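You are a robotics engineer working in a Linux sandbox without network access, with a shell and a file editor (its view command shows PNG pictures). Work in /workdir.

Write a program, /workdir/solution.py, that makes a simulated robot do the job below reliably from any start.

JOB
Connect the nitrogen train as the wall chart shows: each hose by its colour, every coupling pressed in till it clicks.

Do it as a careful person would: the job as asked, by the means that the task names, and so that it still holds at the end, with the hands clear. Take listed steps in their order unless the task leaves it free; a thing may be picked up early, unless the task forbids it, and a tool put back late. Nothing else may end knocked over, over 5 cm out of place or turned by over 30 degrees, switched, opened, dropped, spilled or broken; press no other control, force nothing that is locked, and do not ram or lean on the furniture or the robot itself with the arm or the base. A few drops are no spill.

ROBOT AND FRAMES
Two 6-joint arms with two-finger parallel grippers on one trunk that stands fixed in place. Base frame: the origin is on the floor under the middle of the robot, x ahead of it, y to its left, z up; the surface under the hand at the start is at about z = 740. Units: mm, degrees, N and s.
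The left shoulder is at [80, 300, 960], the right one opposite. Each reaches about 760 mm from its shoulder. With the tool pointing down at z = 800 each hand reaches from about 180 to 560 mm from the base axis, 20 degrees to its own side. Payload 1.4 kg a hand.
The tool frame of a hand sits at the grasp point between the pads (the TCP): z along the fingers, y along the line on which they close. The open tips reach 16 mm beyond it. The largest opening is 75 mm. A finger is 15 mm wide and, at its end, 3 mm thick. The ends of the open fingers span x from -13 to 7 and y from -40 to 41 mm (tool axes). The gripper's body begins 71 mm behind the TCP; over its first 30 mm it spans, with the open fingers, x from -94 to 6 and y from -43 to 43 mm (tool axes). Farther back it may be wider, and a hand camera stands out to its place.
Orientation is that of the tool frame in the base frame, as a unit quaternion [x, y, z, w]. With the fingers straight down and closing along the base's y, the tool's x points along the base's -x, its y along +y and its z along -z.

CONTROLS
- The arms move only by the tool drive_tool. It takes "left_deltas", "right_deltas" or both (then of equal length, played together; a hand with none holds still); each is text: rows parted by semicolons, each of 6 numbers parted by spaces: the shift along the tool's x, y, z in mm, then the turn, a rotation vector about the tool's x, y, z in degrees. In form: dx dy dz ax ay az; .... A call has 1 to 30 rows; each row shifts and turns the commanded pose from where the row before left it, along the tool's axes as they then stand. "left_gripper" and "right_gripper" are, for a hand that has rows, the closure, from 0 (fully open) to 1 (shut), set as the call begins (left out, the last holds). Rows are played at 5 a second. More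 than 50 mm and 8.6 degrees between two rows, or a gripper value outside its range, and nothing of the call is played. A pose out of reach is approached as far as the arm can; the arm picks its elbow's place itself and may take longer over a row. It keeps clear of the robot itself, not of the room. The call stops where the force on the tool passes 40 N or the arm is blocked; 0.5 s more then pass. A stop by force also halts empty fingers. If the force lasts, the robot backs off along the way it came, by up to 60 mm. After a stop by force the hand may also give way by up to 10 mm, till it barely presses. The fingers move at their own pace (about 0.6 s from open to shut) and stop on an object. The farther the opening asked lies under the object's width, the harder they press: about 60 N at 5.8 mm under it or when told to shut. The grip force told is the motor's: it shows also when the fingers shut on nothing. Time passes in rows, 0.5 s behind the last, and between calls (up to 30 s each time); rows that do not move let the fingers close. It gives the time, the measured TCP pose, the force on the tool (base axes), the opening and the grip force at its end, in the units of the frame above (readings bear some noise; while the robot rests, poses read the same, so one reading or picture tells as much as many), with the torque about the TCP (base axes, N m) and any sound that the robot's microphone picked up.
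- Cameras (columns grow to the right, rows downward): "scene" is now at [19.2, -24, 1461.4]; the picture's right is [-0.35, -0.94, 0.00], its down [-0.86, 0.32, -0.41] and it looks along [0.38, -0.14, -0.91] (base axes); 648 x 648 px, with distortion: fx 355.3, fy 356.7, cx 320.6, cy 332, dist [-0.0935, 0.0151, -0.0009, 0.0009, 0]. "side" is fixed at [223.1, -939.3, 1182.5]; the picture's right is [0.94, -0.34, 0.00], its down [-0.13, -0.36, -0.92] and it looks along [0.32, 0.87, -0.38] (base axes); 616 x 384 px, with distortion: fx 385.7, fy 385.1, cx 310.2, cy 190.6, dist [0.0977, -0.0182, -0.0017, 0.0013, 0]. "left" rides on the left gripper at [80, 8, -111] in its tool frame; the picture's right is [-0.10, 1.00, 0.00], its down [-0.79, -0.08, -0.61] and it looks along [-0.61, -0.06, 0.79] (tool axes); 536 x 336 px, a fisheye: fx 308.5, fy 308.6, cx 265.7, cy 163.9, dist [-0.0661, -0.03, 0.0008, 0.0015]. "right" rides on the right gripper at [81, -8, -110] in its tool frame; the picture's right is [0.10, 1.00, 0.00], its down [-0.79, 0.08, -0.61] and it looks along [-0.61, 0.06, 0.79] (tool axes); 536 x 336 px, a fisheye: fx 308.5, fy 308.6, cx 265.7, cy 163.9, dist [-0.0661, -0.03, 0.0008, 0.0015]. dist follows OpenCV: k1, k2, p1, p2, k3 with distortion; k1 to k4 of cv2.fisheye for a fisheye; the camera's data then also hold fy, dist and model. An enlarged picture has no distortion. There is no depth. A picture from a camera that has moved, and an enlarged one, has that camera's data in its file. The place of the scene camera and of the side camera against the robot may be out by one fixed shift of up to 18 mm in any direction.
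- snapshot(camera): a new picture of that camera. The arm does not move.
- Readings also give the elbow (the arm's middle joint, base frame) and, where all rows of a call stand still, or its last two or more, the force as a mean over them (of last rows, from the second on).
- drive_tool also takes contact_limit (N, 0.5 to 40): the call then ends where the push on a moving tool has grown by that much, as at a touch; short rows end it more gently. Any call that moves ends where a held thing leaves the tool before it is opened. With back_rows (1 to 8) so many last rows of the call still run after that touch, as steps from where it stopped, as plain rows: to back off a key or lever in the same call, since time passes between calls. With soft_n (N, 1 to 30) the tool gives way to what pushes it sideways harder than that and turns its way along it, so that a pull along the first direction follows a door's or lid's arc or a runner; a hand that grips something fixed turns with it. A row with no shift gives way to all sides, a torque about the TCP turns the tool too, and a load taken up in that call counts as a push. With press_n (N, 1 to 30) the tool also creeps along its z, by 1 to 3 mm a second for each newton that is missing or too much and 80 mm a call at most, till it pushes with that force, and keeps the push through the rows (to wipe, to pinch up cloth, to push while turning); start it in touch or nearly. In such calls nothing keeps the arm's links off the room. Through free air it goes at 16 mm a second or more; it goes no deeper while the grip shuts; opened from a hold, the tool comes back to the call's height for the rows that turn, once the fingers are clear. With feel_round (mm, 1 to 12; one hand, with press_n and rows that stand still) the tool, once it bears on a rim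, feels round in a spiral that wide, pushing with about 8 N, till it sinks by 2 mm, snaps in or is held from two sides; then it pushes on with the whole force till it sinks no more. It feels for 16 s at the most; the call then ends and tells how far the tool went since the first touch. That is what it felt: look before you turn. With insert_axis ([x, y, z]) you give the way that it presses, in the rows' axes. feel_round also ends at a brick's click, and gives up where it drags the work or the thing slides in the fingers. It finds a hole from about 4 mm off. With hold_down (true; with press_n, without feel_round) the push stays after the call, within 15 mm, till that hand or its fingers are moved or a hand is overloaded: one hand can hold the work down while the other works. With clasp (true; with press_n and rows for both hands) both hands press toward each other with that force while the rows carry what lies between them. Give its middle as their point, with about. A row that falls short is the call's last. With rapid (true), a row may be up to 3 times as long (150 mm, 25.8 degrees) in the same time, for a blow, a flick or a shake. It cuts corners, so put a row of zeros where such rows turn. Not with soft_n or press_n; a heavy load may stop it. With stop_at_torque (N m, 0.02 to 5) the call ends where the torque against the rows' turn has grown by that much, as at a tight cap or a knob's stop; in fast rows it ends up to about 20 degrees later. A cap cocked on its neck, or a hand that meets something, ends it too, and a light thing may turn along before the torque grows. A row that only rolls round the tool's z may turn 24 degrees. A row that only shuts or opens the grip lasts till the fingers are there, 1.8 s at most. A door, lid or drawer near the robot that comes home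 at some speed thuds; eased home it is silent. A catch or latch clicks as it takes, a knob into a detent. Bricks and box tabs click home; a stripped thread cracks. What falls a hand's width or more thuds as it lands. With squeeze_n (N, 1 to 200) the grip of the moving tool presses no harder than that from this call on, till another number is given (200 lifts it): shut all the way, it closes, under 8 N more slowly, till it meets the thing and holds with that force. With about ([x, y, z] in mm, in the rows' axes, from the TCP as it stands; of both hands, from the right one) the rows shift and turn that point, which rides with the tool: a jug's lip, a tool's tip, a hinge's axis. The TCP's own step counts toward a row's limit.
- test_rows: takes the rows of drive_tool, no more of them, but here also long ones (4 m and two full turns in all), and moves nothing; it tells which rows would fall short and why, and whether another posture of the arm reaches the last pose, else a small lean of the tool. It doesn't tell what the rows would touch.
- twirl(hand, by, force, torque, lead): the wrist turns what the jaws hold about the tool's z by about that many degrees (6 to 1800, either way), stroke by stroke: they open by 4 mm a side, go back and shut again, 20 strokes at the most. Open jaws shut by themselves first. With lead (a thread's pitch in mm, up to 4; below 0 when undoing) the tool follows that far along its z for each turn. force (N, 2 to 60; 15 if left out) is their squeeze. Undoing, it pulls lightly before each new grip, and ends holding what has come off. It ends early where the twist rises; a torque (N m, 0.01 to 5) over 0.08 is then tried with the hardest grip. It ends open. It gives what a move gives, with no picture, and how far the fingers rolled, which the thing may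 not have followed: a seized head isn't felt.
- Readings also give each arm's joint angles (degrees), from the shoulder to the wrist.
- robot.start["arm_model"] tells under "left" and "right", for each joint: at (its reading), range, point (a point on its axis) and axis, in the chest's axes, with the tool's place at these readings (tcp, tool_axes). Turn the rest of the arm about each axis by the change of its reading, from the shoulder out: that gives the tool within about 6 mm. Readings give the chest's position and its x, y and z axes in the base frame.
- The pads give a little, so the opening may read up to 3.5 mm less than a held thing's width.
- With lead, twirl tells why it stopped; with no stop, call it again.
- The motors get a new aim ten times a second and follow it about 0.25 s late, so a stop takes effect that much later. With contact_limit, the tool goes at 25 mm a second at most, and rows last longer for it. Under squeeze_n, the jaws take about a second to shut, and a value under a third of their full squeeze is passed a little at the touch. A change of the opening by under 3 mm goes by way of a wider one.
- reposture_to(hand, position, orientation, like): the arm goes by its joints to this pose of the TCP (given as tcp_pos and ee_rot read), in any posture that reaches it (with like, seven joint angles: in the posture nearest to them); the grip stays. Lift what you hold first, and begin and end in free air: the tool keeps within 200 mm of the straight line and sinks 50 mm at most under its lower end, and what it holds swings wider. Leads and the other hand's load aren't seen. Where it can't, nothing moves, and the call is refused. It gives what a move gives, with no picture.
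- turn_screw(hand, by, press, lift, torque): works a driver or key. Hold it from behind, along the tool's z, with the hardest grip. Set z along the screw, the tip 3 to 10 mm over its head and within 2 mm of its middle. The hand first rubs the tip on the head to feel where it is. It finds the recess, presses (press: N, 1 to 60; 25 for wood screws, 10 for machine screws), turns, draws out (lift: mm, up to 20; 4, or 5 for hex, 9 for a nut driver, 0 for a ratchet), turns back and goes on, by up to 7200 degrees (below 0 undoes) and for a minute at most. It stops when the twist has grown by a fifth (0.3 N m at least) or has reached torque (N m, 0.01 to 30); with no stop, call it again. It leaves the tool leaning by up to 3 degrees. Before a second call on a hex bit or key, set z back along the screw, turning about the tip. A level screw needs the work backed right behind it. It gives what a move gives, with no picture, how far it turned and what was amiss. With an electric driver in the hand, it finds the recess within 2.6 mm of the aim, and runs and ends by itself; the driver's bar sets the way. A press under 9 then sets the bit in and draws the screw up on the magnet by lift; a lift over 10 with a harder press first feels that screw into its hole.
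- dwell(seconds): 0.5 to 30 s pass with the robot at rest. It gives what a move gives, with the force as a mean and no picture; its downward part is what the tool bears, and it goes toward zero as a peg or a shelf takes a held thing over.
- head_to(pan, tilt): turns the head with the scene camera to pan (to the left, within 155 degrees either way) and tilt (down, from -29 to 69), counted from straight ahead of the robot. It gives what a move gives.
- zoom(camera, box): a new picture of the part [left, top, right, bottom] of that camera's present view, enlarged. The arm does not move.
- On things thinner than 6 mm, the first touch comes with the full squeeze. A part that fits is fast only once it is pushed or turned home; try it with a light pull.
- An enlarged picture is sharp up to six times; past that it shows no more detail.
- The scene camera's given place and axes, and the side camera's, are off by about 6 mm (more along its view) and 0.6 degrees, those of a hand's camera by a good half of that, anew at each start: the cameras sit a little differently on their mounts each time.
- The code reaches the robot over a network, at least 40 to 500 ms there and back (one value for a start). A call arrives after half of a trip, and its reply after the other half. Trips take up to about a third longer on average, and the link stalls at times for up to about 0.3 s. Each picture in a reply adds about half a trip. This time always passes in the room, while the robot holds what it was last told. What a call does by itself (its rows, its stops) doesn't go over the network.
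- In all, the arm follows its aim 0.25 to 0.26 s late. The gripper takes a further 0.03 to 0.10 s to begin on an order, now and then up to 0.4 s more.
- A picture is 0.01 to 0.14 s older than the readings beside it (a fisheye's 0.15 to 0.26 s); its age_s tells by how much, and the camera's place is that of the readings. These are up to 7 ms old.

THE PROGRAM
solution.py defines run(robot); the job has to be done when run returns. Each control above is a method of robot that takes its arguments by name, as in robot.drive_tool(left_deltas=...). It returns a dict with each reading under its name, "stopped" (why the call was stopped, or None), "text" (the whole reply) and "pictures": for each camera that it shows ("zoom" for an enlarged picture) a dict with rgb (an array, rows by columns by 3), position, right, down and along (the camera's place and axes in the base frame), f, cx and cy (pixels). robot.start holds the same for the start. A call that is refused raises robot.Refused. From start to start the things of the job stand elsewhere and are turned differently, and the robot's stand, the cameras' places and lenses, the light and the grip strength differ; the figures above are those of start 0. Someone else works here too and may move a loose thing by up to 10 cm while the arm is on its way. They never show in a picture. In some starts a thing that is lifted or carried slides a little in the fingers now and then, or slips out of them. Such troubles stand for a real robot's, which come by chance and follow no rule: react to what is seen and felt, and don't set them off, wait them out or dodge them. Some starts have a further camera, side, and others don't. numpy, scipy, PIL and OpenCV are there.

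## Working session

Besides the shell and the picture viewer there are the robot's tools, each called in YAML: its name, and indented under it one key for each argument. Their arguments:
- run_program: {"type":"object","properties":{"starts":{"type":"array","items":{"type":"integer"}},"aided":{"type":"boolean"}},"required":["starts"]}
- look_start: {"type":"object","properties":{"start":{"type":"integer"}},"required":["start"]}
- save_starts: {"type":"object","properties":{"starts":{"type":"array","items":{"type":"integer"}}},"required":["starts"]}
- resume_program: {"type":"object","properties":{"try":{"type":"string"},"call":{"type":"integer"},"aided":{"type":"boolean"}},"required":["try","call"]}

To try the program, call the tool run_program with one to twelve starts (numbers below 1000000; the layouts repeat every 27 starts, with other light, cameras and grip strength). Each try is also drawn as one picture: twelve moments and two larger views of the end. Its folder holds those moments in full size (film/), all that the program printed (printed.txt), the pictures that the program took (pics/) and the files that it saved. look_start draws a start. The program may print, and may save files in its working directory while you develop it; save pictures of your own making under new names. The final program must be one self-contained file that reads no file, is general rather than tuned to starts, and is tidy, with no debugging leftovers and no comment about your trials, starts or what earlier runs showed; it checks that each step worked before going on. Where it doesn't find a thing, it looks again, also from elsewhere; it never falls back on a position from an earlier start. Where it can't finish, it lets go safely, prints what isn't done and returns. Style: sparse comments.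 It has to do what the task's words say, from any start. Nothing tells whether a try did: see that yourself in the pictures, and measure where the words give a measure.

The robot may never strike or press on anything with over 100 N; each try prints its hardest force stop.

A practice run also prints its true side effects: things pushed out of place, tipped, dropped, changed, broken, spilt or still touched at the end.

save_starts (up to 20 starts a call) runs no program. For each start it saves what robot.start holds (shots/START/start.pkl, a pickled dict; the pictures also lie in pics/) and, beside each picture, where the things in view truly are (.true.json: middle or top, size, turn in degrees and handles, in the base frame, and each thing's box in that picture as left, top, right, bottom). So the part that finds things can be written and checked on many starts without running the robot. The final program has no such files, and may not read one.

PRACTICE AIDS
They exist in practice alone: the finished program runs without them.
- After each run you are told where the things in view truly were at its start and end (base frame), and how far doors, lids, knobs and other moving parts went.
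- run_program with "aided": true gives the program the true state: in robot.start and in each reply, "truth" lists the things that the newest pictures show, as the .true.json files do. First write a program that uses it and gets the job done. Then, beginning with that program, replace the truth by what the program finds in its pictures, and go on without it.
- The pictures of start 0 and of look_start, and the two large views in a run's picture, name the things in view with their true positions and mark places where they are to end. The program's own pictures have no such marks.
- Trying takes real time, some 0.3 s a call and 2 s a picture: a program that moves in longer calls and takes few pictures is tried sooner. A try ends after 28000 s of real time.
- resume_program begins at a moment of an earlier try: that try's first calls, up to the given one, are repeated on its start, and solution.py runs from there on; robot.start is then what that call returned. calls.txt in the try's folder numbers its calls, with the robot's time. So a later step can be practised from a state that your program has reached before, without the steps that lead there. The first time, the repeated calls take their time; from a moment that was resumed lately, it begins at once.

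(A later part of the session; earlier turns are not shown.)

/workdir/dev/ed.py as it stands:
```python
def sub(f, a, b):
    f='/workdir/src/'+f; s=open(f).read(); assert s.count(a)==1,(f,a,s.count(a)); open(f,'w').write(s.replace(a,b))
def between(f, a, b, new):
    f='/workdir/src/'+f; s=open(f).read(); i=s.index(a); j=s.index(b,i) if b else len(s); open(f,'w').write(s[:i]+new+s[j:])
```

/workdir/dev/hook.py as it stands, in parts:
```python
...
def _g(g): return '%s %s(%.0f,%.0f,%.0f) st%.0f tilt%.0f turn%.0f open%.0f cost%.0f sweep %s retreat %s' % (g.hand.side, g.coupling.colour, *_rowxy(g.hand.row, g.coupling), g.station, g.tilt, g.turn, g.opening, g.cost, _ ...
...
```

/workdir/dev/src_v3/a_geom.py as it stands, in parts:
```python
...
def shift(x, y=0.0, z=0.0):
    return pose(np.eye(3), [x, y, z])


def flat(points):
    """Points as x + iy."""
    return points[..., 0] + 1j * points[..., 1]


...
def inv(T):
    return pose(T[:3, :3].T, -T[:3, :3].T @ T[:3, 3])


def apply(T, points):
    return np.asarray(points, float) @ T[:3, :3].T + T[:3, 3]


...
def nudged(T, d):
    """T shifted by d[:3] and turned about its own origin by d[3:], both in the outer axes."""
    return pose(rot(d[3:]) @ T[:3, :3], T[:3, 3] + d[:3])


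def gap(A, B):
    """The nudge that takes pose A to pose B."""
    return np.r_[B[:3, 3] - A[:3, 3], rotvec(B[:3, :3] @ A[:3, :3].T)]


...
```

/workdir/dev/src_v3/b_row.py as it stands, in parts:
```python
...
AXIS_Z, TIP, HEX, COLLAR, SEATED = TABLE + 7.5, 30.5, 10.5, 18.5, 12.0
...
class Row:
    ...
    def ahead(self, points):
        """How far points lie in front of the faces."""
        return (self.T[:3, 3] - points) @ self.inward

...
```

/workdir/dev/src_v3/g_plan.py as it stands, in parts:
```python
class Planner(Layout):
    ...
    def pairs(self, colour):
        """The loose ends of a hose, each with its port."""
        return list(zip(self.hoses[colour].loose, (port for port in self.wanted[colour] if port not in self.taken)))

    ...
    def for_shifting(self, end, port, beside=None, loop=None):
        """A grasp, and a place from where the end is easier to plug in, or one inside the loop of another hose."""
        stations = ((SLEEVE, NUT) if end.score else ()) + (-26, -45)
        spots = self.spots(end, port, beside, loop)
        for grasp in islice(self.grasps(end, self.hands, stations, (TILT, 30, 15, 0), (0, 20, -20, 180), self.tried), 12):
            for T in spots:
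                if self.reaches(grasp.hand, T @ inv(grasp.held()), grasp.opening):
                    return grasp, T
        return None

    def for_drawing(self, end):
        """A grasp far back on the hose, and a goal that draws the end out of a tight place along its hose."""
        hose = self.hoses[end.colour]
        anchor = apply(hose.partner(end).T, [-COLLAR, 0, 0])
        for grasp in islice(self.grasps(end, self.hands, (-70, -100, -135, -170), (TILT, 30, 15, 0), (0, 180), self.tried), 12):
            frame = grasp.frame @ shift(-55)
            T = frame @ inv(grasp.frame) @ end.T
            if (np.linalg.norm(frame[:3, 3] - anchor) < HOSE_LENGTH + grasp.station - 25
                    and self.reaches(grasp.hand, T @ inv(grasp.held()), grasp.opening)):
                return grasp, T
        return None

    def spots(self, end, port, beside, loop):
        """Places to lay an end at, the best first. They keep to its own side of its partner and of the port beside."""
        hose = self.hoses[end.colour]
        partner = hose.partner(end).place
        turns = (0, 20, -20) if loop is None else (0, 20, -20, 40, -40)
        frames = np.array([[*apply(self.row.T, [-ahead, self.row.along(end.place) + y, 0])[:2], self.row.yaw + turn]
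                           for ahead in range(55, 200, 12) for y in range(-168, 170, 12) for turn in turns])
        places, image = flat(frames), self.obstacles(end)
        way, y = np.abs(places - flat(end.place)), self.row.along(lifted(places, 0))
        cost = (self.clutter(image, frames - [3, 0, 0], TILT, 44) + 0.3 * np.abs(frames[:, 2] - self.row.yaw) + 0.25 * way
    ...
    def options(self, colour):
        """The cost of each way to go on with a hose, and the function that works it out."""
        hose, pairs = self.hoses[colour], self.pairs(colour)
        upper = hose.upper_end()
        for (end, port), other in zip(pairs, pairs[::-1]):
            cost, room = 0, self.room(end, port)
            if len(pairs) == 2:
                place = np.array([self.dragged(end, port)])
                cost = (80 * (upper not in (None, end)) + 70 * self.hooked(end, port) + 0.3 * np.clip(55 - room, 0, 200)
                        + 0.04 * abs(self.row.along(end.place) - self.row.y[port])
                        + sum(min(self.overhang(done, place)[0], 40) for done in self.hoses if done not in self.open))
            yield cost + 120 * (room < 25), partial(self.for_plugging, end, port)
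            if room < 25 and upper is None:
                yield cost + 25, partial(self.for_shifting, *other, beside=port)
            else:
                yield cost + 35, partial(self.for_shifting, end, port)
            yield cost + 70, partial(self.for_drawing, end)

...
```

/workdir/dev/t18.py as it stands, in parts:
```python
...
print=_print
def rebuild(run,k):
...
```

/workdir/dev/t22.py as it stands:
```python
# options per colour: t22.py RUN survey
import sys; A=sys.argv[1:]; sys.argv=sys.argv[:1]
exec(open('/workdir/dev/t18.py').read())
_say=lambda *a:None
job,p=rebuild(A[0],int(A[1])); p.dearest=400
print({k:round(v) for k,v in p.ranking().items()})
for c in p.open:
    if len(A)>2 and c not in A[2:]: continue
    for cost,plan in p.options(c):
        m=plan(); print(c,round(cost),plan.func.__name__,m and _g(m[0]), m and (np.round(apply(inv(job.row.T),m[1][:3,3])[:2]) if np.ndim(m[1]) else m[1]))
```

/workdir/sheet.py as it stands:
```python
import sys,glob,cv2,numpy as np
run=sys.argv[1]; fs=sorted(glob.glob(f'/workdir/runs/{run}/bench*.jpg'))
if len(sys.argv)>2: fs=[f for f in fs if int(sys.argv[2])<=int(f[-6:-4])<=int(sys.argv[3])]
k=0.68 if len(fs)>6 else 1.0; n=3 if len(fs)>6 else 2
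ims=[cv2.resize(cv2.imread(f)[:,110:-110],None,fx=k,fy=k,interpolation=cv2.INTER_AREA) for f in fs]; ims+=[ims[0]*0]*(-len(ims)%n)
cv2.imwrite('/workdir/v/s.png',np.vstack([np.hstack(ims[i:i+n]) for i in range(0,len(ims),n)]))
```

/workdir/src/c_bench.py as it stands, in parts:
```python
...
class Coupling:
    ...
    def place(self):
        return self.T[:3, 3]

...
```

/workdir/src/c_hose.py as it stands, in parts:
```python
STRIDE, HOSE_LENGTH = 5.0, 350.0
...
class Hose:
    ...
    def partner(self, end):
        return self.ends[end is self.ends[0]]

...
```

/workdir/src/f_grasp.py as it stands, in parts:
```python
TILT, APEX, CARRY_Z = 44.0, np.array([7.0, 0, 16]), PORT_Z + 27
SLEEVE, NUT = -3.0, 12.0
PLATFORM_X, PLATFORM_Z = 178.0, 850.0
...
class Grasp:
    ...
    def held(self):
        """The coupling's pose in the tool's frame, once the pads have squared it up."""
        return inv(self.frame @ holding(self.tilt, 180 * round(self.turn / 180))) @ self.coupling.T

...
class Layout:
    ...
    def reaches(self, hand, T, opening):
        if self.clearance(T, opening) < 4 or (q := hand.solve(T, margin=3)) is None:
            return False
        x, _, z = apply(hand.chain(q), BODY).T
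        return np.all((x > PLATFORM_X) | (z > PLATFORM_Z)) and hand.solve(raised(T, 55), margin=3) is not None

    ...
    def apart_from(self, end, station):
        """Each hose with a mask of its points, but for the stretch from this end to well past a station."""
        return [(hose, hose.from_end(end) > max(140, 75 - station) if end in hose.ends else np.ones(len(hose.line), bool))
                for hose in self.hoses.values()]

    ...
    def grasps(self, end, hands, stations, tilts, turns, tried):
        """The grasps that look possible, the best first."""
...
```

```bash
cd /workdir; grep -v "probe\|settle\|locate" runs/040_start412/log.txt | cut -c1-230 | sed -n '/SURVEY 9 /,$p' | head -90; for k in 11 12 13 14 15 16; do echo "== $k"; python3 dev/t22.py 040_start412 $k blue; done
```

```text
[315 447s] SURVEY 9 blu(144,-158,40) blu(108,-195,38) 1:11.5 3:12.0 4:11.5 7:11.5 5:11.5 8:11.0 9:12.5 6:12.0 
[315 447s] LAY left blue(144,-158,40) st-3 tilt15 turn0 open32 cost11 sweep (16,0) retreat (0,0) route 4
[329 471s]    grip 7.0 miss [ 3.1 -1.   3.1] true-nom [24.6 14.9  4.1] yaw 26 pitch -6
the fingers missed the blue coupling; trying again
[336 478s] SURVEY 10 blu(132,-136,52|0.79) blu(104,-194,42) 1:11.5 3:12.0 4:12.0 7:11.5 5:11.5 8:11.0 9:12.5 6:12.0 
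[336 478s] LAY left blue(132,-136,52) st-3 tilt30 turn0 open32 cost5 sweep (0,0) retreat (-26,0) route 4
[345 492s]    grip 15.1 miss [-1.5  0.9  0.6] true-nom [ 1.4 -1.1  0.1] yaw -1 pitch 0
[349 500s]    haul [ 1.1  2.1 15. ] true-nom [ 2.4 -1.1 -0.5] yaw 0 pitch 0
the hose is caught; trying again
[355 507s] SURVEY 11 blu(134,-137,54|0.77) blu(92,-191,42) 1:12.0 3:10.0 4:11.5 7:11.5 5:11.5 8:11.0 9:12.0 6:12.0 
[355 507s] PLUG left blue(134,-137,54) st1 tilt44 turn0 open32 cost21 sweep (-0,0) retreat (-17,0) 0 False route 6
[358 512s]    seen 0.95 [ 4.2 -0.7  0.   1.5]
[364 521s]    grip 15.7 miss [-0.7  1.9  0.4] true-nom [-2.3 -0.3 -0.6] yaw 0 pitch -2
[366 524s]   ! None stopped in row 3 (left hand): the held thing left the tool; the commanded pose is now the measured one []
[366 524s]    haul [1.4] true-nom [  4.1  13.  -61.4] yaw 1 pitch 1
the left arm: stopped in row 3 (left hand): the held thing left the tool; the commanded pose is now the measured one; trying again
[373 531s] SURVEY 12 blu(147,-143,58) blu(92,-190,46) 1:11.5 3:10.0 4:12.0 7:11.5 5:11.5 8:11.0 9:12.0 6:12.0 
[373 531s] LAY left blue(92,-190,46) st-70 tilt44 turn180 open22 cost26 sweep None retreat (0,0) route 4
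[376 540s]    seen 0.40 [-19.   12.   28.   -5.5]
[380 547s] SURVEY 13 blu(148,-143,58) blu(92,-190,46) 1:11.5 3:10.0 4:11.5 7:11.5 5:11.5 8:11.0 9:12.0 6:12.0 
[380 547s] LAY left blue(92,-190,46) st-70 tilt44 turn180 open22 cost26 sweep None retreat (0,0) route 4
[385 561s]    grip 4.6 miss [ 0.7 -1.2  0.8] true-nom [ 1.1  0.4 -0.6] yaw -2 pitch 0
[387 564s]    haul [0.5 0.6] true-nom [ 1.7  1.3 -1.4] yaw -1 pitch 0
[393 574s] SURVEY 14 blu(155,-184,58) blu(106,-242,46) 1:11.5 3:10.0 4:11.5 7:11.5 5:11.5 8:11.0 9:12.5 6:12.5 
[393 574s] LAY right blue(155,-184,58) st-70 tilt0 turn0 open22 cost32 sweep None retreat (0,0) route 4
[396 583s]    seen 0.59 [-4.1 -3.8  0.  -8. ]
[399 588s]    grip 4.9 miss [-0.9 -1.2 -0.8] true-nom [ 0.5 -2.8  1.2] yaw -2 pitch -1
[401 592s]    haul [0.7 0.5] true-nom [ 0.8 -5.8 -4.2] yaw -5 pitch 5
[407 599s] SURVEY 15 blu(201,-206,54) blu(138,-253,40) 1:11.5 3:10.0 4:12.0 7:11.5 5:11.5 8:11.0 9:12.0 6:12.0 
[407 599s] LAY right blue(138,-253,40) st-70 tilt44 turn0 open22 cost26 sweep None retreat (0,0) route 4
[413 612s]    grip 4.3 miss [-0.6 -1.  -0.5] true-nom [ 1.3  1.1 -0.1] yaw -2 pitch -1
[415 615s]    haul [0.5 0.6] true-nom [ 0.9  3.2 -1.6] yaw -0 pitch -0
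[421 623s] SURVEY 16 blu(207,-234,56) blu(158,-305,40) 1:11.5 3:10.0 4:12.0 7:11.5 5:11.5 8:11.0 9:12.5 6:12.0 
[421 623s] LAY right blue(158,-305,40) st-70 tilt0 turn0 open22 cost30 sweep None retreat (0,0) route 4
[424 630s]    seen 0.23 [-4.4  1.7  0.  -1.5]
[428 635s] SURVEY 17 blu(207,-234,56) blu(158,-304,42) 1:11.5 3:10.0 4:12.0 7:11.5 5:11.5 8:11.0 9:12.5 6:12.0 
[428 635s] LAY right blue(158,-304,42) st-70 tilt0 turn0 open22 cost30 sweep None retreat (0,0) route 4
[434 649s]    grip 4.6 miss [-0.6  0.4  0.1] true-nom [ 0.9 -1.2  2.1] yaw -3 pitch -1
[436 652s]    haul [0.9 0.3] true-nom [ 1.2 -0.6 -3.8] yaw -4 pitch 5
[442 660s] SURVEY 18 blu(226,-292,56) blu(174,-356,40) 1:11.5 3:10.0 4:12.0 7:11.5 5:11.5 8:11.0 9:12.5 6:12.0 
[442 660s] LAY right blue(174,-356,40) st-70 tilt0 turn0 open22 cost29 sweep None retreat (0,0) route 4
[445 667s]    seen 0.22 [-6.2  1.9  0.   2.5]
[449 672s] SURVEY 19 blu(226,-292,56) blu(174,-356,40) 1:11.5 3:10.0 4:12.0 7:11.5 5:11.5 8:11.0 9:12.5 6:12.0 
[449 672s] LAY right blue(174,-356,40) st-70 tilt0 turn0 open22 cost29 sweep None retreat (0,0) route 4
[454 685s]    grip 4.6 miss [0.1 0.3 1.1] true-nom [2.1 0.  0.2] yaw -2 pitch -1
[456 688s]    haul [0.3 0.3] true-nom [ 2.  -0.6 -1.7] yaw -3 pitch 1
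[462 696s] SURVEY 20 blu(193,-408,38) blu(511,-591,-140|0.00) 1:11.5 3:10.0 4:12.0 7:11.5 5:11.5 8:11.0 9:12.0 6:12.0 
[462 696s] LAY right blue(193,-408,38) st-26 tilt0 turn0 open22 cost11 sweep None retreat (0,0) route 4
[468 707s]    grip 4.6 miss [-1.  -0.5 -0.5] true-nom [ 3.7 -0.8  2.5] yaw 1 pitch -2
[472 713s]    haul [0.3 0.3 0.5 1.1] true-nom [ 1.9 -0.3  2.2] yaw 1 pitch -2
[479 722s] SURVEY 21 blu(213,-238,66) blu(102,-366,12) 1:11.5 3:10.0 4:11.5 7:11.5 5:11.5 8:11.0 9:12.5 6:12.5 
[479 722s] LAY right blue(102,-366,12) st-70 tilt0 turn0 open22 cost29 sweep None retreat (0,0) route 4
[482 728s]    seen 0.27 [-5.6 -2.4  0.  -1.5]
[486 732s] SURVEY 22 blu(213,-238,66) blu(102,-366,12) 1:11.5 3:10.0 4:12.0 7:11.5 5:11.5 8:11.0 9:12.5 6:12.5 
[486 732s] LAY right blue(102,-366,12) st-70 tilt0 turn0 open22 cost29 sweep None retreat (0,0) route 4
[491 743s]    grip 4.9 miss [-0.6  0.5  0.1] true-nom [-5.7  3.9  0.7] yaw -7 pitch 3
[494 748s]    haul [1.  0.4 0.3] true-nom [-5.5  9.2  9.5] yaw -1 pitch -10
[500 754s] SURVEY 23 blu(208,-280,54) blu(150,-398,10) 1:11.5 3:10.0 4:12.0 7:11.5 5:11.5 8:11.0 9:12.5 6:12.0 
[500 754s] LAY left blue(150,-398,10) st-70 tilt44 turn180 open22 cost56 sweep None retreat (0,0) route 4
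[504 765s]    seen 0.32 [-14.1  12.3  28.    2.5]
[509 774s] SURVEY 24 blu(208,-280,54) blu(150,-398,10) 1:11.5 3:10.0 4:12.0 7:11.5 5:11.5 8:11.0 9:12.5 6:12.0 
[509 774s] LAY left blue(150,-398,10) st-70 tilt44 turn180 open22 cost56 sweep None retreat (0,0) route 4
[520 794s]    grip 4.6 miss [-2.1  1.5  2.1] true-nom [-0.8  0.2  7.8] yaw -1 pitch -10
[522 797s]   ! None None ["row 3 (row 3: the arm would meet the robot's body; short by 4.0 mm and 0.0 degrees)"]
[522 797s]    haul [2.6] true-nom [ -0.    3.5 -12.6] yaw 4 pitch 11
the left arm: out of reach; trying again
[530 809s] SURVEY 25 blu(550,-543,179|0.00) blu(187,-438,14) 1:11.5 3:10.0 4:12.0 7:11.5 5:11.5 8:11.0 9:12.5 6:12.0 
[533 809s] SURVEY 26 blu(546,-573,-170|0.00) blu(187,-438,14) 1:11.5 3:10.0 4:12.0 7:11.5 5:11.5 8:11.0 9:12.5 6:12.0 
[536 809s] SURVEY 27 blu(550,-543,179|0.00) blu(187,-438,14) 1:11.5 3:10.0 4:12.0 7:11.5 5:11.5 8:11.0 9:12.5 6:12.0 
Not done: these hoses are not fully connected: blue
[536 809s] clicked 8 setbacks {'blue': 7.5} steps 24 real 1672
== 11
{'blue': 59}
blue 77 for_plugging left blue(134,-137,54) st1 tilt44 turn0 open32 cost4 sweep (-0,0) retreat (-17,0) 0
blue 112 for_shifting left blue(134,-137,54) st-3 tilt44 turn0 open32 cost11 sweep (4,-7) retreat (-21,-7) [-91.  -5.]
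blue 147 for_drawing left blue(134,-137,54) st-100 tilt44 turn180 open22 cost37 sweep None retreat (0,0) [-175. -174.]
blue 143 for_plugging left blue(92,-191,42) st-3 tilt44 turn0 open32 cost-2 sweep None retreat (0,0) 2
blue 48 for_shifting left blue(134,-137,54) st-3 tilt44 turn0 open32 cost11 sweep (4,-7) retreat (-21,-7) [-91.  -5.]
blue 93 for_drawing left blue(92,-191,42) st-70 tilt44 turn180 open22 cost26 sweep None retreat (0,0) [-109. -243.]
== 12
{'blue': 60}
blue 77 for_plugging None None
blue 112 for_shifting left blue(147,-143,58) st12 tilt44 turn0 open32 cost8 sweep (-0,0) retreat (-5,0) [-91.   1.]
blue 147 for_drawing right blue(147,-143,58) st-70 tilt0 turn0 open22 cost42 sweep None retreat (0,0) [-198. -165.]
blue 145 for_plugging left blue(92,-190,46) st-3 tilt44 turn0 open32 cost-2 sweep None retreat (0,0) 2
blue 50 for_shifting left blue(147,-143,58) st12 tilt44 turn0 open32 cost8 sweep (-0,0) retreat (-5,0) [-91.   1.]
blue 95 for_drawing left blue(92,-190,46) st-70 tilt44 turn180 open22 cost26 sweep None retreat (0,0) [-104. -244.]
== 13
{'blue': 60}
blue 77 for_plugging None None
blue 112 for_shifting left blue(148,-143,58) st12 tilt44 turn0 open32 cost8 sweep (-0,0) retreat (-5,0) [-91.   1.]
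blue 147 for_drawing right blue(148,-143,58) st-70 tilt0 turn0 open22 cost42 sweep None retreat (0,0) [-198. -164.]
blue 145 for_plugging left blue(92,-190,46) st-3 tilt44 turn0 open32 cost-2 sweep None retreat (0,0) 2
blue 50 for_shifting left blue(148,-143,58) st12 tilt44 turn0 open32 cost8 sweep (-0,0) retreat (-5,0) [-91.   1.]
blue 95 for_drawing left blue(92,-190,46) st-70 tilt44 turn180 open22 cost26 sweep None retreat (0,0) [-104. -244.]
== 14
{'blue': 3}
blue 8 for_plugging None None
blue 43 for_shifting left blue(155,-184,58) st-3 tilt15 turn0 open32 cost8 sweep (0,0) retreat (-26,0) [ -91. -160.]
blue 78 for_drawing right blue(155,-184,58) st-70 tilt0 turn0 open22 cost32 sweep None retreat (0,0) [-206. -205.]
blue 160 for_plugging left blue(106,-242,46) st-3 tilt44 turn0 open32 cost1 sweep None retreat (-20,0) 2
blue 65 for_shifting left blue(155,-184,58) st-3 tilt15 turn0 open32 cost8 sweep (0,0) retreat (-26,0) [-103.  -16.]
blue 110 for_drawing right blue(106,-242,46) st-70 tilt44 turn0 open22 cost26 sweep None retreat (0,0) [-121. -295.]
== 15
{'blue': 0}
blue 9 for_plugging None None
blue 44 for_shifting None None
blue 79 for_drawing None None
blue 166 for_plugging right blue(138,-253,40) st-3 tilt44 turn0 open32 cost0 sweep None retreat (0,0) 2
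blue 71 for_shifting None None
blue 116 for_drawing right blue(138,-253,40) st-70 tilt44 turn0 open22 cost26 sweep None retreat (0,0) [-154. -305.]
== 16
{'blue': 0}
blue 10 for_plugging None None
blue 45 for_shifting None None
blue 80 for_drawing None None
blue 177 for_plugging right blue(158,-305,40) st-3 tilt44 turn18 open36 cost10 sweep None retreat (0,0) 2
blue 82 for_shifting None None
blue 127 for_drawing right blue(158,-305,40) st-70 tilt0 turn0 open22 cost30 sweep None retreat (0,0) [-178. -356.]
```

```bash
cd /workdir; python3 sheet.py 040_start412 8 17
```

```text
(no output)
```

View /workdir/v/s.png

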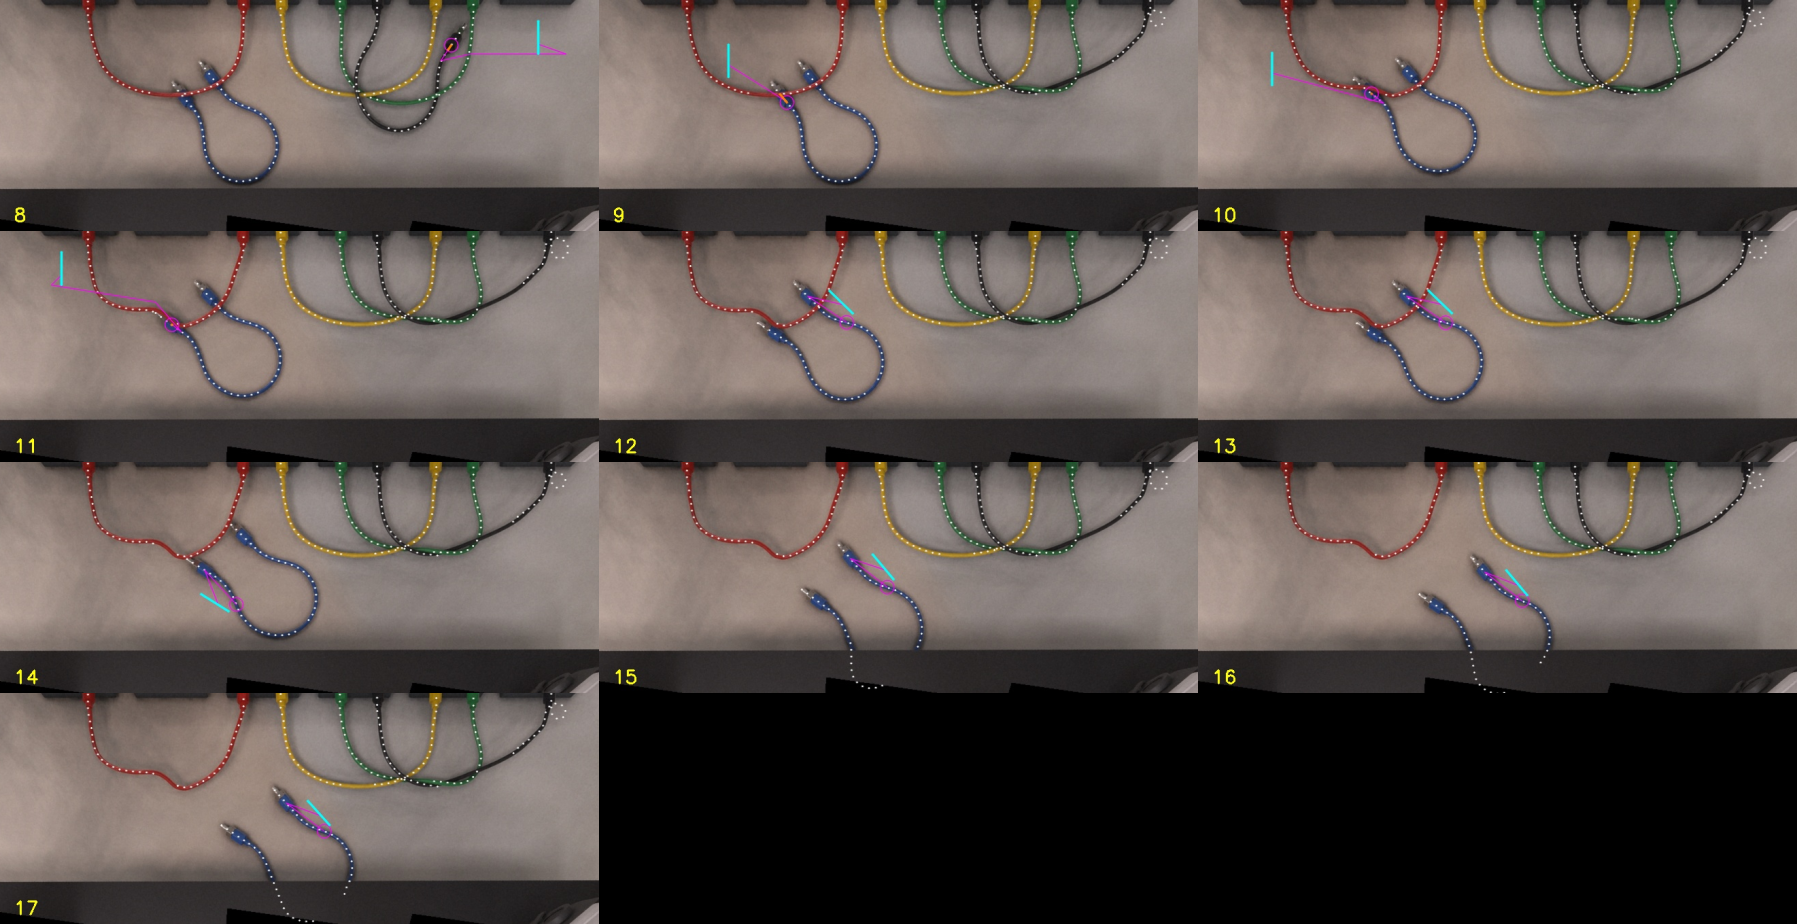

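```bash
cd /workdir; cat > dev/t35.py <<'E'
import sys; A=sys.argv[1:]; sys.argv=sys.argv[:1]
exec(open('/workdir/dev/t18.py').read())
_say=lambda *a:None
for k in A[1:]:
  job,p=rebuild(A[0],int(k)); p.dearest=400
  for end,port in p.pairs('blue'):
    print(k,end.place,end.heading,end.score,port)
    G=list(islice(p.grasps(end,p.hands,((SLEEVE, NUT) if end.score else ()) + (-26, -45),(TILT,30,15,0),(0,20,-20,180),[]),400)); S=p.spots(end,port,None,None)
    print(len(G),len(S),[np.round(T[:2,3]) for T in S[:25:4]])
    for i,g in enumerate(G[:30]): print('  ',i,_g(g),sum(p.reaches(g.hand,T@inv(g.held()),g.opening) for T in S))
E
python3 dev/t35.py 040_start412 15; sed -n 130,262p src/d_arm.py
```

```text
15 [268.75  72.09 747.5 ] 54.0 0.9911187 0
39 25 [array([379.,  60.]), array([379., 132.]), array([391., 108.]), array([391.,  84.]), array([391., 156.]), array([367., 132.]), array([403., 132.])]
   0 left blue(201,-206,54) st-3 tilt44 turn180 open32 cost-1 sweep None retreat (0,0) 0
   1 left blue(201,-206,54) st-3 tilt30 turn180 open32 cost0 sweep None retreat (0,0) 0
   2 left blue(201,-206,54) st-3 tilt15 turn180 open32 cost2 sweep None retreat (0,0) 0
   3 left blue(201,-206,54) st-3 tilt0 turn0 open32 cost3 sweep None retreat (0,0) 0
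   4 left blue(201,-206,54) st12 tilt44 turn180 open32 cost4 sweep None retreat (0,0) 0
   5 left blue(201,-206,54) st12 tilt30 turn180 open32 cost6 sweep None retreat (0,0) 0
   6 left blue(201,-206,54) st12 tilt15 turn180 open32 cost7 sweep None retreat (0,0) 0
   7 left blue(201,-206,54) st-26 tilt44 turn180 open22 cost8 sweep None retreat (0,0) 0
   8 right blue(201,-206,54) st-3 tilt0 turn0 open32 cost9 sweep None retreat (0,0) 0
   9 left blue(201,-206,54) st12 tilt0 turn0 open32 cost9 sweep None retreat (0,0) 0
   10 left blue(201,-206,54) st-26 tilt30 turn180 open22 cost10 sweep None retreat (0,0) 0
   11 left blue(201,-206,54) st-26 tilt15 turn180 open22 cost11 sweep None retreat (0,0) 0
   12 left blue(201,-206,54) st-26 tilt0 turn0 open22 cost13 sweep None retreat (0,0) 0
   13 right blue(201,-206,54) st-26 tilt0 turn0 open22 cost15 sweep None retreat (0,0) 0
   14 left blue(201,-206,54) st-3 tilt0 turn-20 open36 cost15 sweep None retreat (0,0) 0
   15 left blue(201,-206,54) st-45 tilt44 turn180 open22 cost16 sweep None retreat (0,0) 0
   16 right blue(201,-206,54) st-3 tilt44 turn20 open36 cost16 sweep None retreat (0,0) 25
   17 left blue(201,-206,54) st-45 tilt30 turn180 open22 cost17 sweep None retreat (0,0) 0
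   18 right blue(201,-206,54) st-3 tilt30 turn20 open36 cost18 sweep None retreat (0,0) 25
   19 right blue(201,-206,54) st12 tilt0 turn0 open32 cost19 sweep None retreat (0,0) 0
   20 right blue(201,-206,54) st-3 tilt15 turn20 open36 cost19 sweep None retreat (0,0) 15
   21 left blue(201,-206,54) st-45 tilt0 turn0 open22 cost20 sweep None retreat (0,0) 4
   22 right blue(201,-206,54) st-3 tilt0 turn20 open36 cost21 sweep None retreat (0,0) 0
   23 right blue(201,-206,54) st-3 tilt0 turn-20 open36 cost21 sweep None retreat (0,0) 0
   24 left blue(201,-206,54) st12 tilt0 turn20 open36 cost21 sweep None retreat (0,0) 0
   25 left blue(201,-206,54) st12 tilt0 turn-20 open36 cost21 sweep None retreat (0,0) 0
   26 right blue(201,-206,54) st-45 tilt0 turn0 open22 cost22 sweep None retreat (0,0) 4
   27 left blue(201,-206,54) st-26 tilt0 turn20 open22 cost25 sweep None retreat (0,0) 0
   28 left blue(201,-206,54) st-26 tilt0 turn-20 open22 cost25 sweep None retreat (0,0) 0
   29 right blue(201,-206,54) st12 tilt44 turn20 open36 cost26 sweep None retreat (0,0) 25
15 [332.25  25.59 747.5 ] 40.0 0.99125147 2
68 25 [array([379.,  14.]), array([367.,  26.]), array([391.,   2.]), array([379.,  26.]), array([379.,   2.]), array([367.,  26.]), array([391.,   2.])]
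   0 right blue(138,-253,40) st-3 tilt44 turn0 open32 cost0 sweep None retreat (0,0) 25
   1 right blue(138,-253,40) st-3 tilt30 turn0 open32 cost2 sweep None retreat (0,0) 25
   2 left blue(138,-253,40) st-3 tilt15 turn0 open32 cost2 sweep None retreat (0,0) 20
   3 left blue(138,-253,40) st-3 tilt15 turn180 open32 cost2 sweep None retreat (0,0) 0
   4 right blue(138,-253,40) st-3 tilt15 turn0 open32 cost3 sweep None retreat (0,0) 20
   5 left blue(138,-253,40) st-3 tilt0 turn0 open32 cost4 sweep None retreat (0,0) 0
   6 left blue(138,-253,40) st-3 tilt0 turn180 open32 cost4 sweep None retreat (0,0) 0
   7 right blue(138,-253,40) st-3 tilt0 turn0 open32 cost5 sweep None retreat (0,0) 0
   8 right blue(138,-253,40) st12 tilt44 turn0 open32 cost7 sweep None retreat (0,0) 23
   9 left blue(138,-253,40) st12 tilt30 turn0 open32 cost7 sweep None retreat (0,0) 22
   10 right blue(138,-253,40) st12 tilt30 turn0 open32 cost8 sweep None retreat (0,0) 22
   11 left blue(138,-253,40) st12 tilt15 turn0 open32 cost8 sweep None retreat (0,0) 3
   12 left blue(138,-253,40) st12 tilt15 turn180 open32 cost8 sweep None retreat (0,0) 0
   13 left blue(138,-253,40) st-26 tilt44 turn180 open22 cost9 sweep None retreat (0,0) 0
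   14 right blue(138,-253,40) st12 tilt15 turn0 open32 cost10 sweep None retreat (0,0) 3
   15 left blue(138,-253,40) st12 tilt0 turn0 open32 cost10 sweep None retreat (0,0) 0
   16 left blue(138,-253,40) st12 tilt0 turn180 open32 cost10 sweep None retreat (0,0) 0
   17 left blue(138,-253,40) st-26 tilt30 turn180 open22 cost10 sweep None retreat (0,0) 0
   18 right blue(138,-253,40) st12 tilt0 turn0 open32 cost11 sweep None retreat (0,0) 0
   19 left blue(138,-253,40) st-26 tilt15 turn180 open22 cost12 sweep None retreat (0,0) 0
   20 right blue(138,-253,40) st-26 tilt15 turn0 open22 cost12 sweep None retreat (0,0) 25
   21 right blue(138,-253,40) st-3 tilt44 turn20 open36 cost12 sweep None retreat (0,0) 25
   22 left blue(138,-253,40) st-26 tilt0 turn0 open22 cost13 sweep None retreat (0,0) 3
   23 left blue(138,-253,40) st-26 tilt0 turn180 open22 cost13 sweep None retreat (0,0) 5
   24 right blue(138,-253,40) st-26 tilt0 turn0 open22 cost14 sweep None retreat (0,0) 3
   25 right blue(138,-253,40) st-3 tilt30 turn20 open36 cost14 sweep None retreat (0,0) 25
   26 left blue(138,-253,40) st-3 tilt15 turn20 open36 cost14 sweep None retreat (0,0) 20
   27 left blue(138,-253,40) st-3 tilt15 turn-20 open36 cost14 sweep None retreat (0,0) 20
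   28 right blue(138,-253,40) st-3 tilt15 turn20 open36 cost15 sweep None retreat (0,0) 20
   29 right blue(138,-253,40) st-3 tilt15 turn-20 open36 cost15 sweep None retreat (0,0) 20
        q, found = self.invert(T, near)
        q = q - self.errors[:6]
        return q if found and np.all((q > self.range[:, 0] + margin) & (q < self.range[:, 1] - margin)) else None

    def rows(self, path, start):
        poses = self.chain(np.array([start, *path]))
        steps = [inv(a) @ b for a, b in zip(poses, poses[1:])]
        return "; ".join(" ".join(f"{x:.3f}" for x in [*T[:3, 3], *rotvec(T[:3, :3])]) for T in steps)

    def between(self, a, b, step=40.0, turn=7.0):
        """Joint values from a to b, at most a step and a turn of the tool apart."""
        poses = self.chain(np.linspace(a, b, 9))
        longest = np.max([np.linalg.norm(gap(A, B).reshape(2, 3), axis=1) for A, B in zip(poses, poses[1:])], 0)
        return list(np.linspace(a, b, 1 + int(np.ceil(8 * max(longest[0] / step, longest[1] / turn, 0.01))))[1:])

    def play(self, waypoints, step=40.0, **options):
        """Commands the joints through the waypoints."""
        path = []
        for q in waypoints:
            q = np.clip(q, self.range[:, 0] + 0.3, self.range[:, 1] - 0.3)
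            path += self.between(path[-1] if path else self.aim, q, step)
        for i in range(0, len(path), 30):
            reply = self.link("drive_tool", **{f"{self.side}_deltas": self.rows(path[i:i + 30], self.aim)}, **options)
            self.aim = path[i:i + 30][-1]
            if reply["stopped"] or "out of reach" in reply["text"]:
                self.resync()
                raise Trouble(f"the {self.side} arm: {reply['stopped'] or 'out of reach'}")

    def bending(self, q):
        """The degrees by which each joint yields to a newton along each axis."""
        return np.degrees(np.degrees(self.jacobian(q)[:3].T) / 1000 / STIFFNESS[:, None])

    def weigh(self):
        """Updates how far a load, such as a hose's pull, bends the joints beyond their friction, and its force."""
        q = self.joints()
        lag = self.aim - q
        self.load = np.clip(self.load, lag - FRICTION, lag + FRICTION)
        self.pull = np.linalg.norm(np.linalg.lstsq(np.vstack([self.bending(q), 0.15 * np.eye(3)]),
                                                   np.r_[self.load, 0, 0, 0], rcond=None)[0])
        self.load *= min(1, MOST_LOAD / max(self.pull, 1e-6))

    def follow(self, path, step=40.0, **options):
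        """Plays a path of joint values, leading each joint by its load and friction."""
        path = np.array([self.joints(), *path])
        lead = np.zeros(6)
        aims = []
        for a, b in zip(path, path[1:]):
            lead = np.clip(lead + 5 * (b - a) * FRICTION, -FRICTION, FRICTION)
            aims.append(b + lead + self.load)
        self.play(aims, step, **options)
        self.weigh()

    def straight(self, poses, step):
        """Joint values along straight lines from the tool's pose through the poses."""
        path, T = [self.joints()], self.tool()
        for goal in poses:
            d = gap(T, goal)
            count = int(np.ceil(max(np.linalg.norm(d[:3]) / step, np.linalg.norm(d[3:]) / 6, 0.1)))
            for share in np.linspace(0, 1, count + 1)[1:]:
                path.append(self.solve(nudged(T, d * share), path[-1], margin=0.0))
                if path[-1] is None:
                    raise Trouble(f"the {self.side} arm can't follow its way")
            T = goal
        return path[1:]

    def move(self, *poses, step=25.0, **options):
        self.follow(self.straight(poses, step), 45.0, **options)

    def creep(self, T, gain):
        """A short move that learns the lag of each joint that slides, for the next move in the same direction."""
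        start, load, path = self.joints(), self.load, self.straight([T], 2.5)
        self.follow(path, 45.0)
        q, way = self.joints(), path[-1] - start
        slid = (np.abs(way) > 0.25) & ((q - start) * np.sign(way) > 0.1)
        self.load = np.where(slid, load + gain * (path[-1] - q), self.load)

    def haul(self, poses, limit):
        """Moves through the poses stretch by stretch, and goes back if the load pulls harder than the limit."""
        path = [self.joints(), *self.straight(poses, 17)]
        for i in range(1, len(path), 5):
            self.follow(path[i:i + 5], 45.0)
            if self.pull > limit:
                self.load = np.zeros(6)
                self.play(path[i::-1], 25.0)
                raise Trouble("the hose is caught")

    def settle(self, T, tolerance, point=(0, 0, 0), tries=8):
        """Works a point of the tool to its place in T, though the joints stick and slip. Returns the miss."""
        goal, extra = apply(T, point), np.zeros(6)
        for _ in range(tries):
            q = self.joints()
            here = self.tool(q)
            miss = goal - apply(here, point)
            if np.all(np.abs(miss) <= tolerance) or self.pull > 8:
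                break
            J = self.jacobian(q)
            J[:3] += np.radians(np.cross(J[3:].T, here[:3, :3] @ point)).T
            weights = 1 / np.r_[tolerance, 1.5, 1.5, 1.5]
            want = np.r_[miss, gap(here, T)[3:]] * weights
            step = min((self.fewest(J * weights[:, None], want, list(free)) for n in (1, 2, 3)
                        for free in combinations(range(6), n)), key=lambda option: option[0])[1]
            self.play([q + self.load + step + np.sign(step) * (0.8 * FRICTION + extra)])
            self.weigh()
            extra = np.where((step != 0) & ((self.joints() - q) * np.sign(step) < 0.1), extra + 0.1, 0)
        return apply(self.tool(), point) - goal

    @staticmethod
    def fewest(J, want, free):
        """The expected miss and the step when only some joints move, each with its own scatter."""
        step = np.zeros(6)
        step[free] = np.linalg.lstsq(J[:, free], want, rcond=None)[0]
        return np.sum((J @ step - want) ** 2) + np.sum((0.2 * J[:, free]) ** 2), step

    def press(self, *stages):
        """Goes through stages (pose, force): the joints are led by as much as the force will bend them."""
        aims = []
        for T, force in stages:
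            q = self.solve(T, self.joints(), margin=0.0)
            if q is None:
                raise Trouble(f"the {self.side} arm can't reach there")
            aims.append(q + self.load + self.bending(q) @ force)
        self.play(aims, 24.0)

    def aim_here(self):
        """Stops leading the joints, so that the hand stays put when it lets go of its load."""
        if np.abs(self.aim - self.joints()).max() > 1:
            self.play([self.joints()])
        self.load = np.zeros(6)

    def grip(self, opening, **options):
        self.play([self.aim] * 3, **{f"{self.side}_gripper": 1 - opening / 75}, **options)
        return self.reading("gripper_width")
```

```bash
cd /workdir; cp -r src dev/src_v4; cat > /tmp/e.py <<'E'
exec(open('/workdir/dev/ed.py').read())
between('g_plan.py','        spots = self.spots(end, port, beside, loop)\n','    def spots(self','''        spots = self.spots(end, port, beside, loop)
        halfway = [nudged(end.T, gap(end.T, T) / 2) for T in spots[:8] if T[0, 3] - end.place[0] > 50]
        for goals in filter(None, (spots, halfway)):
            for grasp in islice(self.grasps(end, self.hands, stations, (TILT, 30, 15, 0), (0, 20, -20, 180), self.tried), 40):
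                for T in goals:
                    if self.reaches(grasp.hand, T @ inv(grasp.held()), grasp.opening):
                        return grasp, T
        return None

    def hemmed_in(self, end):
        """Whether an end lies at the boxes, or under or close beside a hose."""
        others = np.concatenate([hose.points[mask] for hose, mask in self.apart_from(end, 0)])
        own = apply(end.T, [[station, 0, 0] for station in (-COLLAR, 6, TIP)])
        return self.row.ahead(end.place) < 55 or np.abs(flat(others)[:, None] - flat(own)).min() < 28

    def for_drawing(self, end):
        """A grasp far back on the hose, and a goal that draws the end out of a tight place along its hose."""
        hose = self.hoses[end.colour]
        anchor = apply(hose.partner(end).T, [-COLLAR, 0, 0])
        for grasp in islice(self.grasps(end, self.hands, (-70, -100, -135, -170), (TILT, 30, 15, 0), (0, 180), self.tried), 12):
            frame = grasp.frame @ shift(-55)
            T = frame @ inv(grasp.frame) @ end.T
            if (np.linalg.norm(frame[:3, 3] - anchor) < HOSE_LENGTH + grasp.station - 25 and T[0, 3] > PLATFORM_X + 75
                    and self.reaches(grasp.hand, T @ inv(grasp.held()), grasp.opening)):
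                return grasp, T
        return None

''')
sub('g_plan.py','''            yield cost + 70, partial(self.for_drawing, end)''','''            if self.hemmed_in(end):
                yield cost + 70, partial(self.for_drawing, end)''')
E
python3 /tmp/e.py; python3 dev/t18.py 040_start412 12 14 15 16 18 20 21 23 25
```

```text
[372 0s] SURVEY 2 blu(147,-143,58) blu(92,-190,46) 1:11.5 3:10.0 4:12.0 7:11.5 5:11.5 8:11.0 9:12.0 6:12.0 
040_start412 12 left blue(147,-143,58) st12 tilt44 turn0 open32 cost8 sweep (-0,0) retreat (-5,0) SPOT 4 {'blu': 60} [77, 112, 147, 145, 50, 95] t0.2
[392 0s] SURVEY 4 blu(155,-184,58) blu(106,-242,46) 1:11.5 3:10.0 4:11.5 7:11.5 5:11.5 8:11.0 9:12.5 6:12.5 
040_start412 14 left blue(155,-184,58) st-3 tilt15 turn0 open32 cost8 sweep (0,0) retreat (-26,0) SPOT 4 {'blu': 3} [8, 43, 78, 160, 65, 110] t0.4
[406 0s] SURVEY 6 blu(201,-206,54) blu(138,-253,40) 1:11.5 3:10.0 4:12.0 7:11.5 5:11.5 8:11.0 9:12.0 6:12.0 
040_start412 15 right blue(201,-206,54) st-3 tilt44 turn20 open36 cost16 sweep None retreat (0,0) SPOT 4 {'blu': 0} [9, 44, 166, 71, 116] t0.3
[420 0s] SURVEY 8 blu(207,-234,56) blu(158,-305,40) 1:11.5 3:10.0 4:12.0 7:11.5 5:11.5 8:11.0 9:12.5 6:12.0 
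040_start412 16 right blue(207,-234,56) st-3 tilt44 turn20 open36 cost13 sweep None retreat (0,0) SPOT 4 {'blu': 0} [10, 45, 177, 82] t0.3
[441 0s] SURVEY 10 blu(226,-292,56) blu(174,-356,40) 1:11.5 3:10.0 4:12.0 7:11.5 5:11.5 8:11.0 9:12.5 6:12.0 
040_start412 18 right blue(226,-292,56) st12 tilt15 turn20 open36 cost21 sweep None retreat (0,0) SPOT 4 {'blu': 0} [13, 48, 193, 98, 143] t0.4
[461 0s] SURVEY 12 blu(193,-408,38) blu(511,-591,-140|0.00) 1:11.5 3:10.0 4:12.0 7:11.5 5:11.5 8:11.0 9:12.0 6:12.0 
040_start412 20 right blue(193,-408,38) st-26 tilt0 turn0 open22 cost11 sweep None retreat (0,0) SPOT 4 {'blu': 0} [17, 52, 202, 107] t0.4
[478 0s] SURVEY 14 blu(213,-238,66) blu(102,-366,12) 1:11.5 3:10.0 4:11.5 7:11.5 5:11.5 8:11.0 9:12.5 6:12.5 
040_start412 21 right blue(213,-238,66) st-3 tilt44 turn20 open36 cost13 sweep None retreat (0,0) SPOT 4 {'blu': 60} [11, 46, 180, 85, 130] t0.4
[499 0s] SURVEY 16 blu(208,-280,54) blu(150,-398,10) 1:11.5 3:10.0 4:12.0 7:11.5 5:11.5 8:11.0 9:12.5 6:12.0 
040_start412 23 right blue(208,-280,54) st-3 tilt44 turn20 open36 cost12 sweep None retreat (0,0) SPOT 4 {'blu': 60} [12, 47, 194, 99, 144] t0.3
[529 0s] SURVEY 18 blu(550,-543,179|0.00) blu(187,-438,14) 1:11.5 3:10.0 4:12.0 7:11.5 5:11.5 8:11.0 9:12.5 6:12.0 
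```

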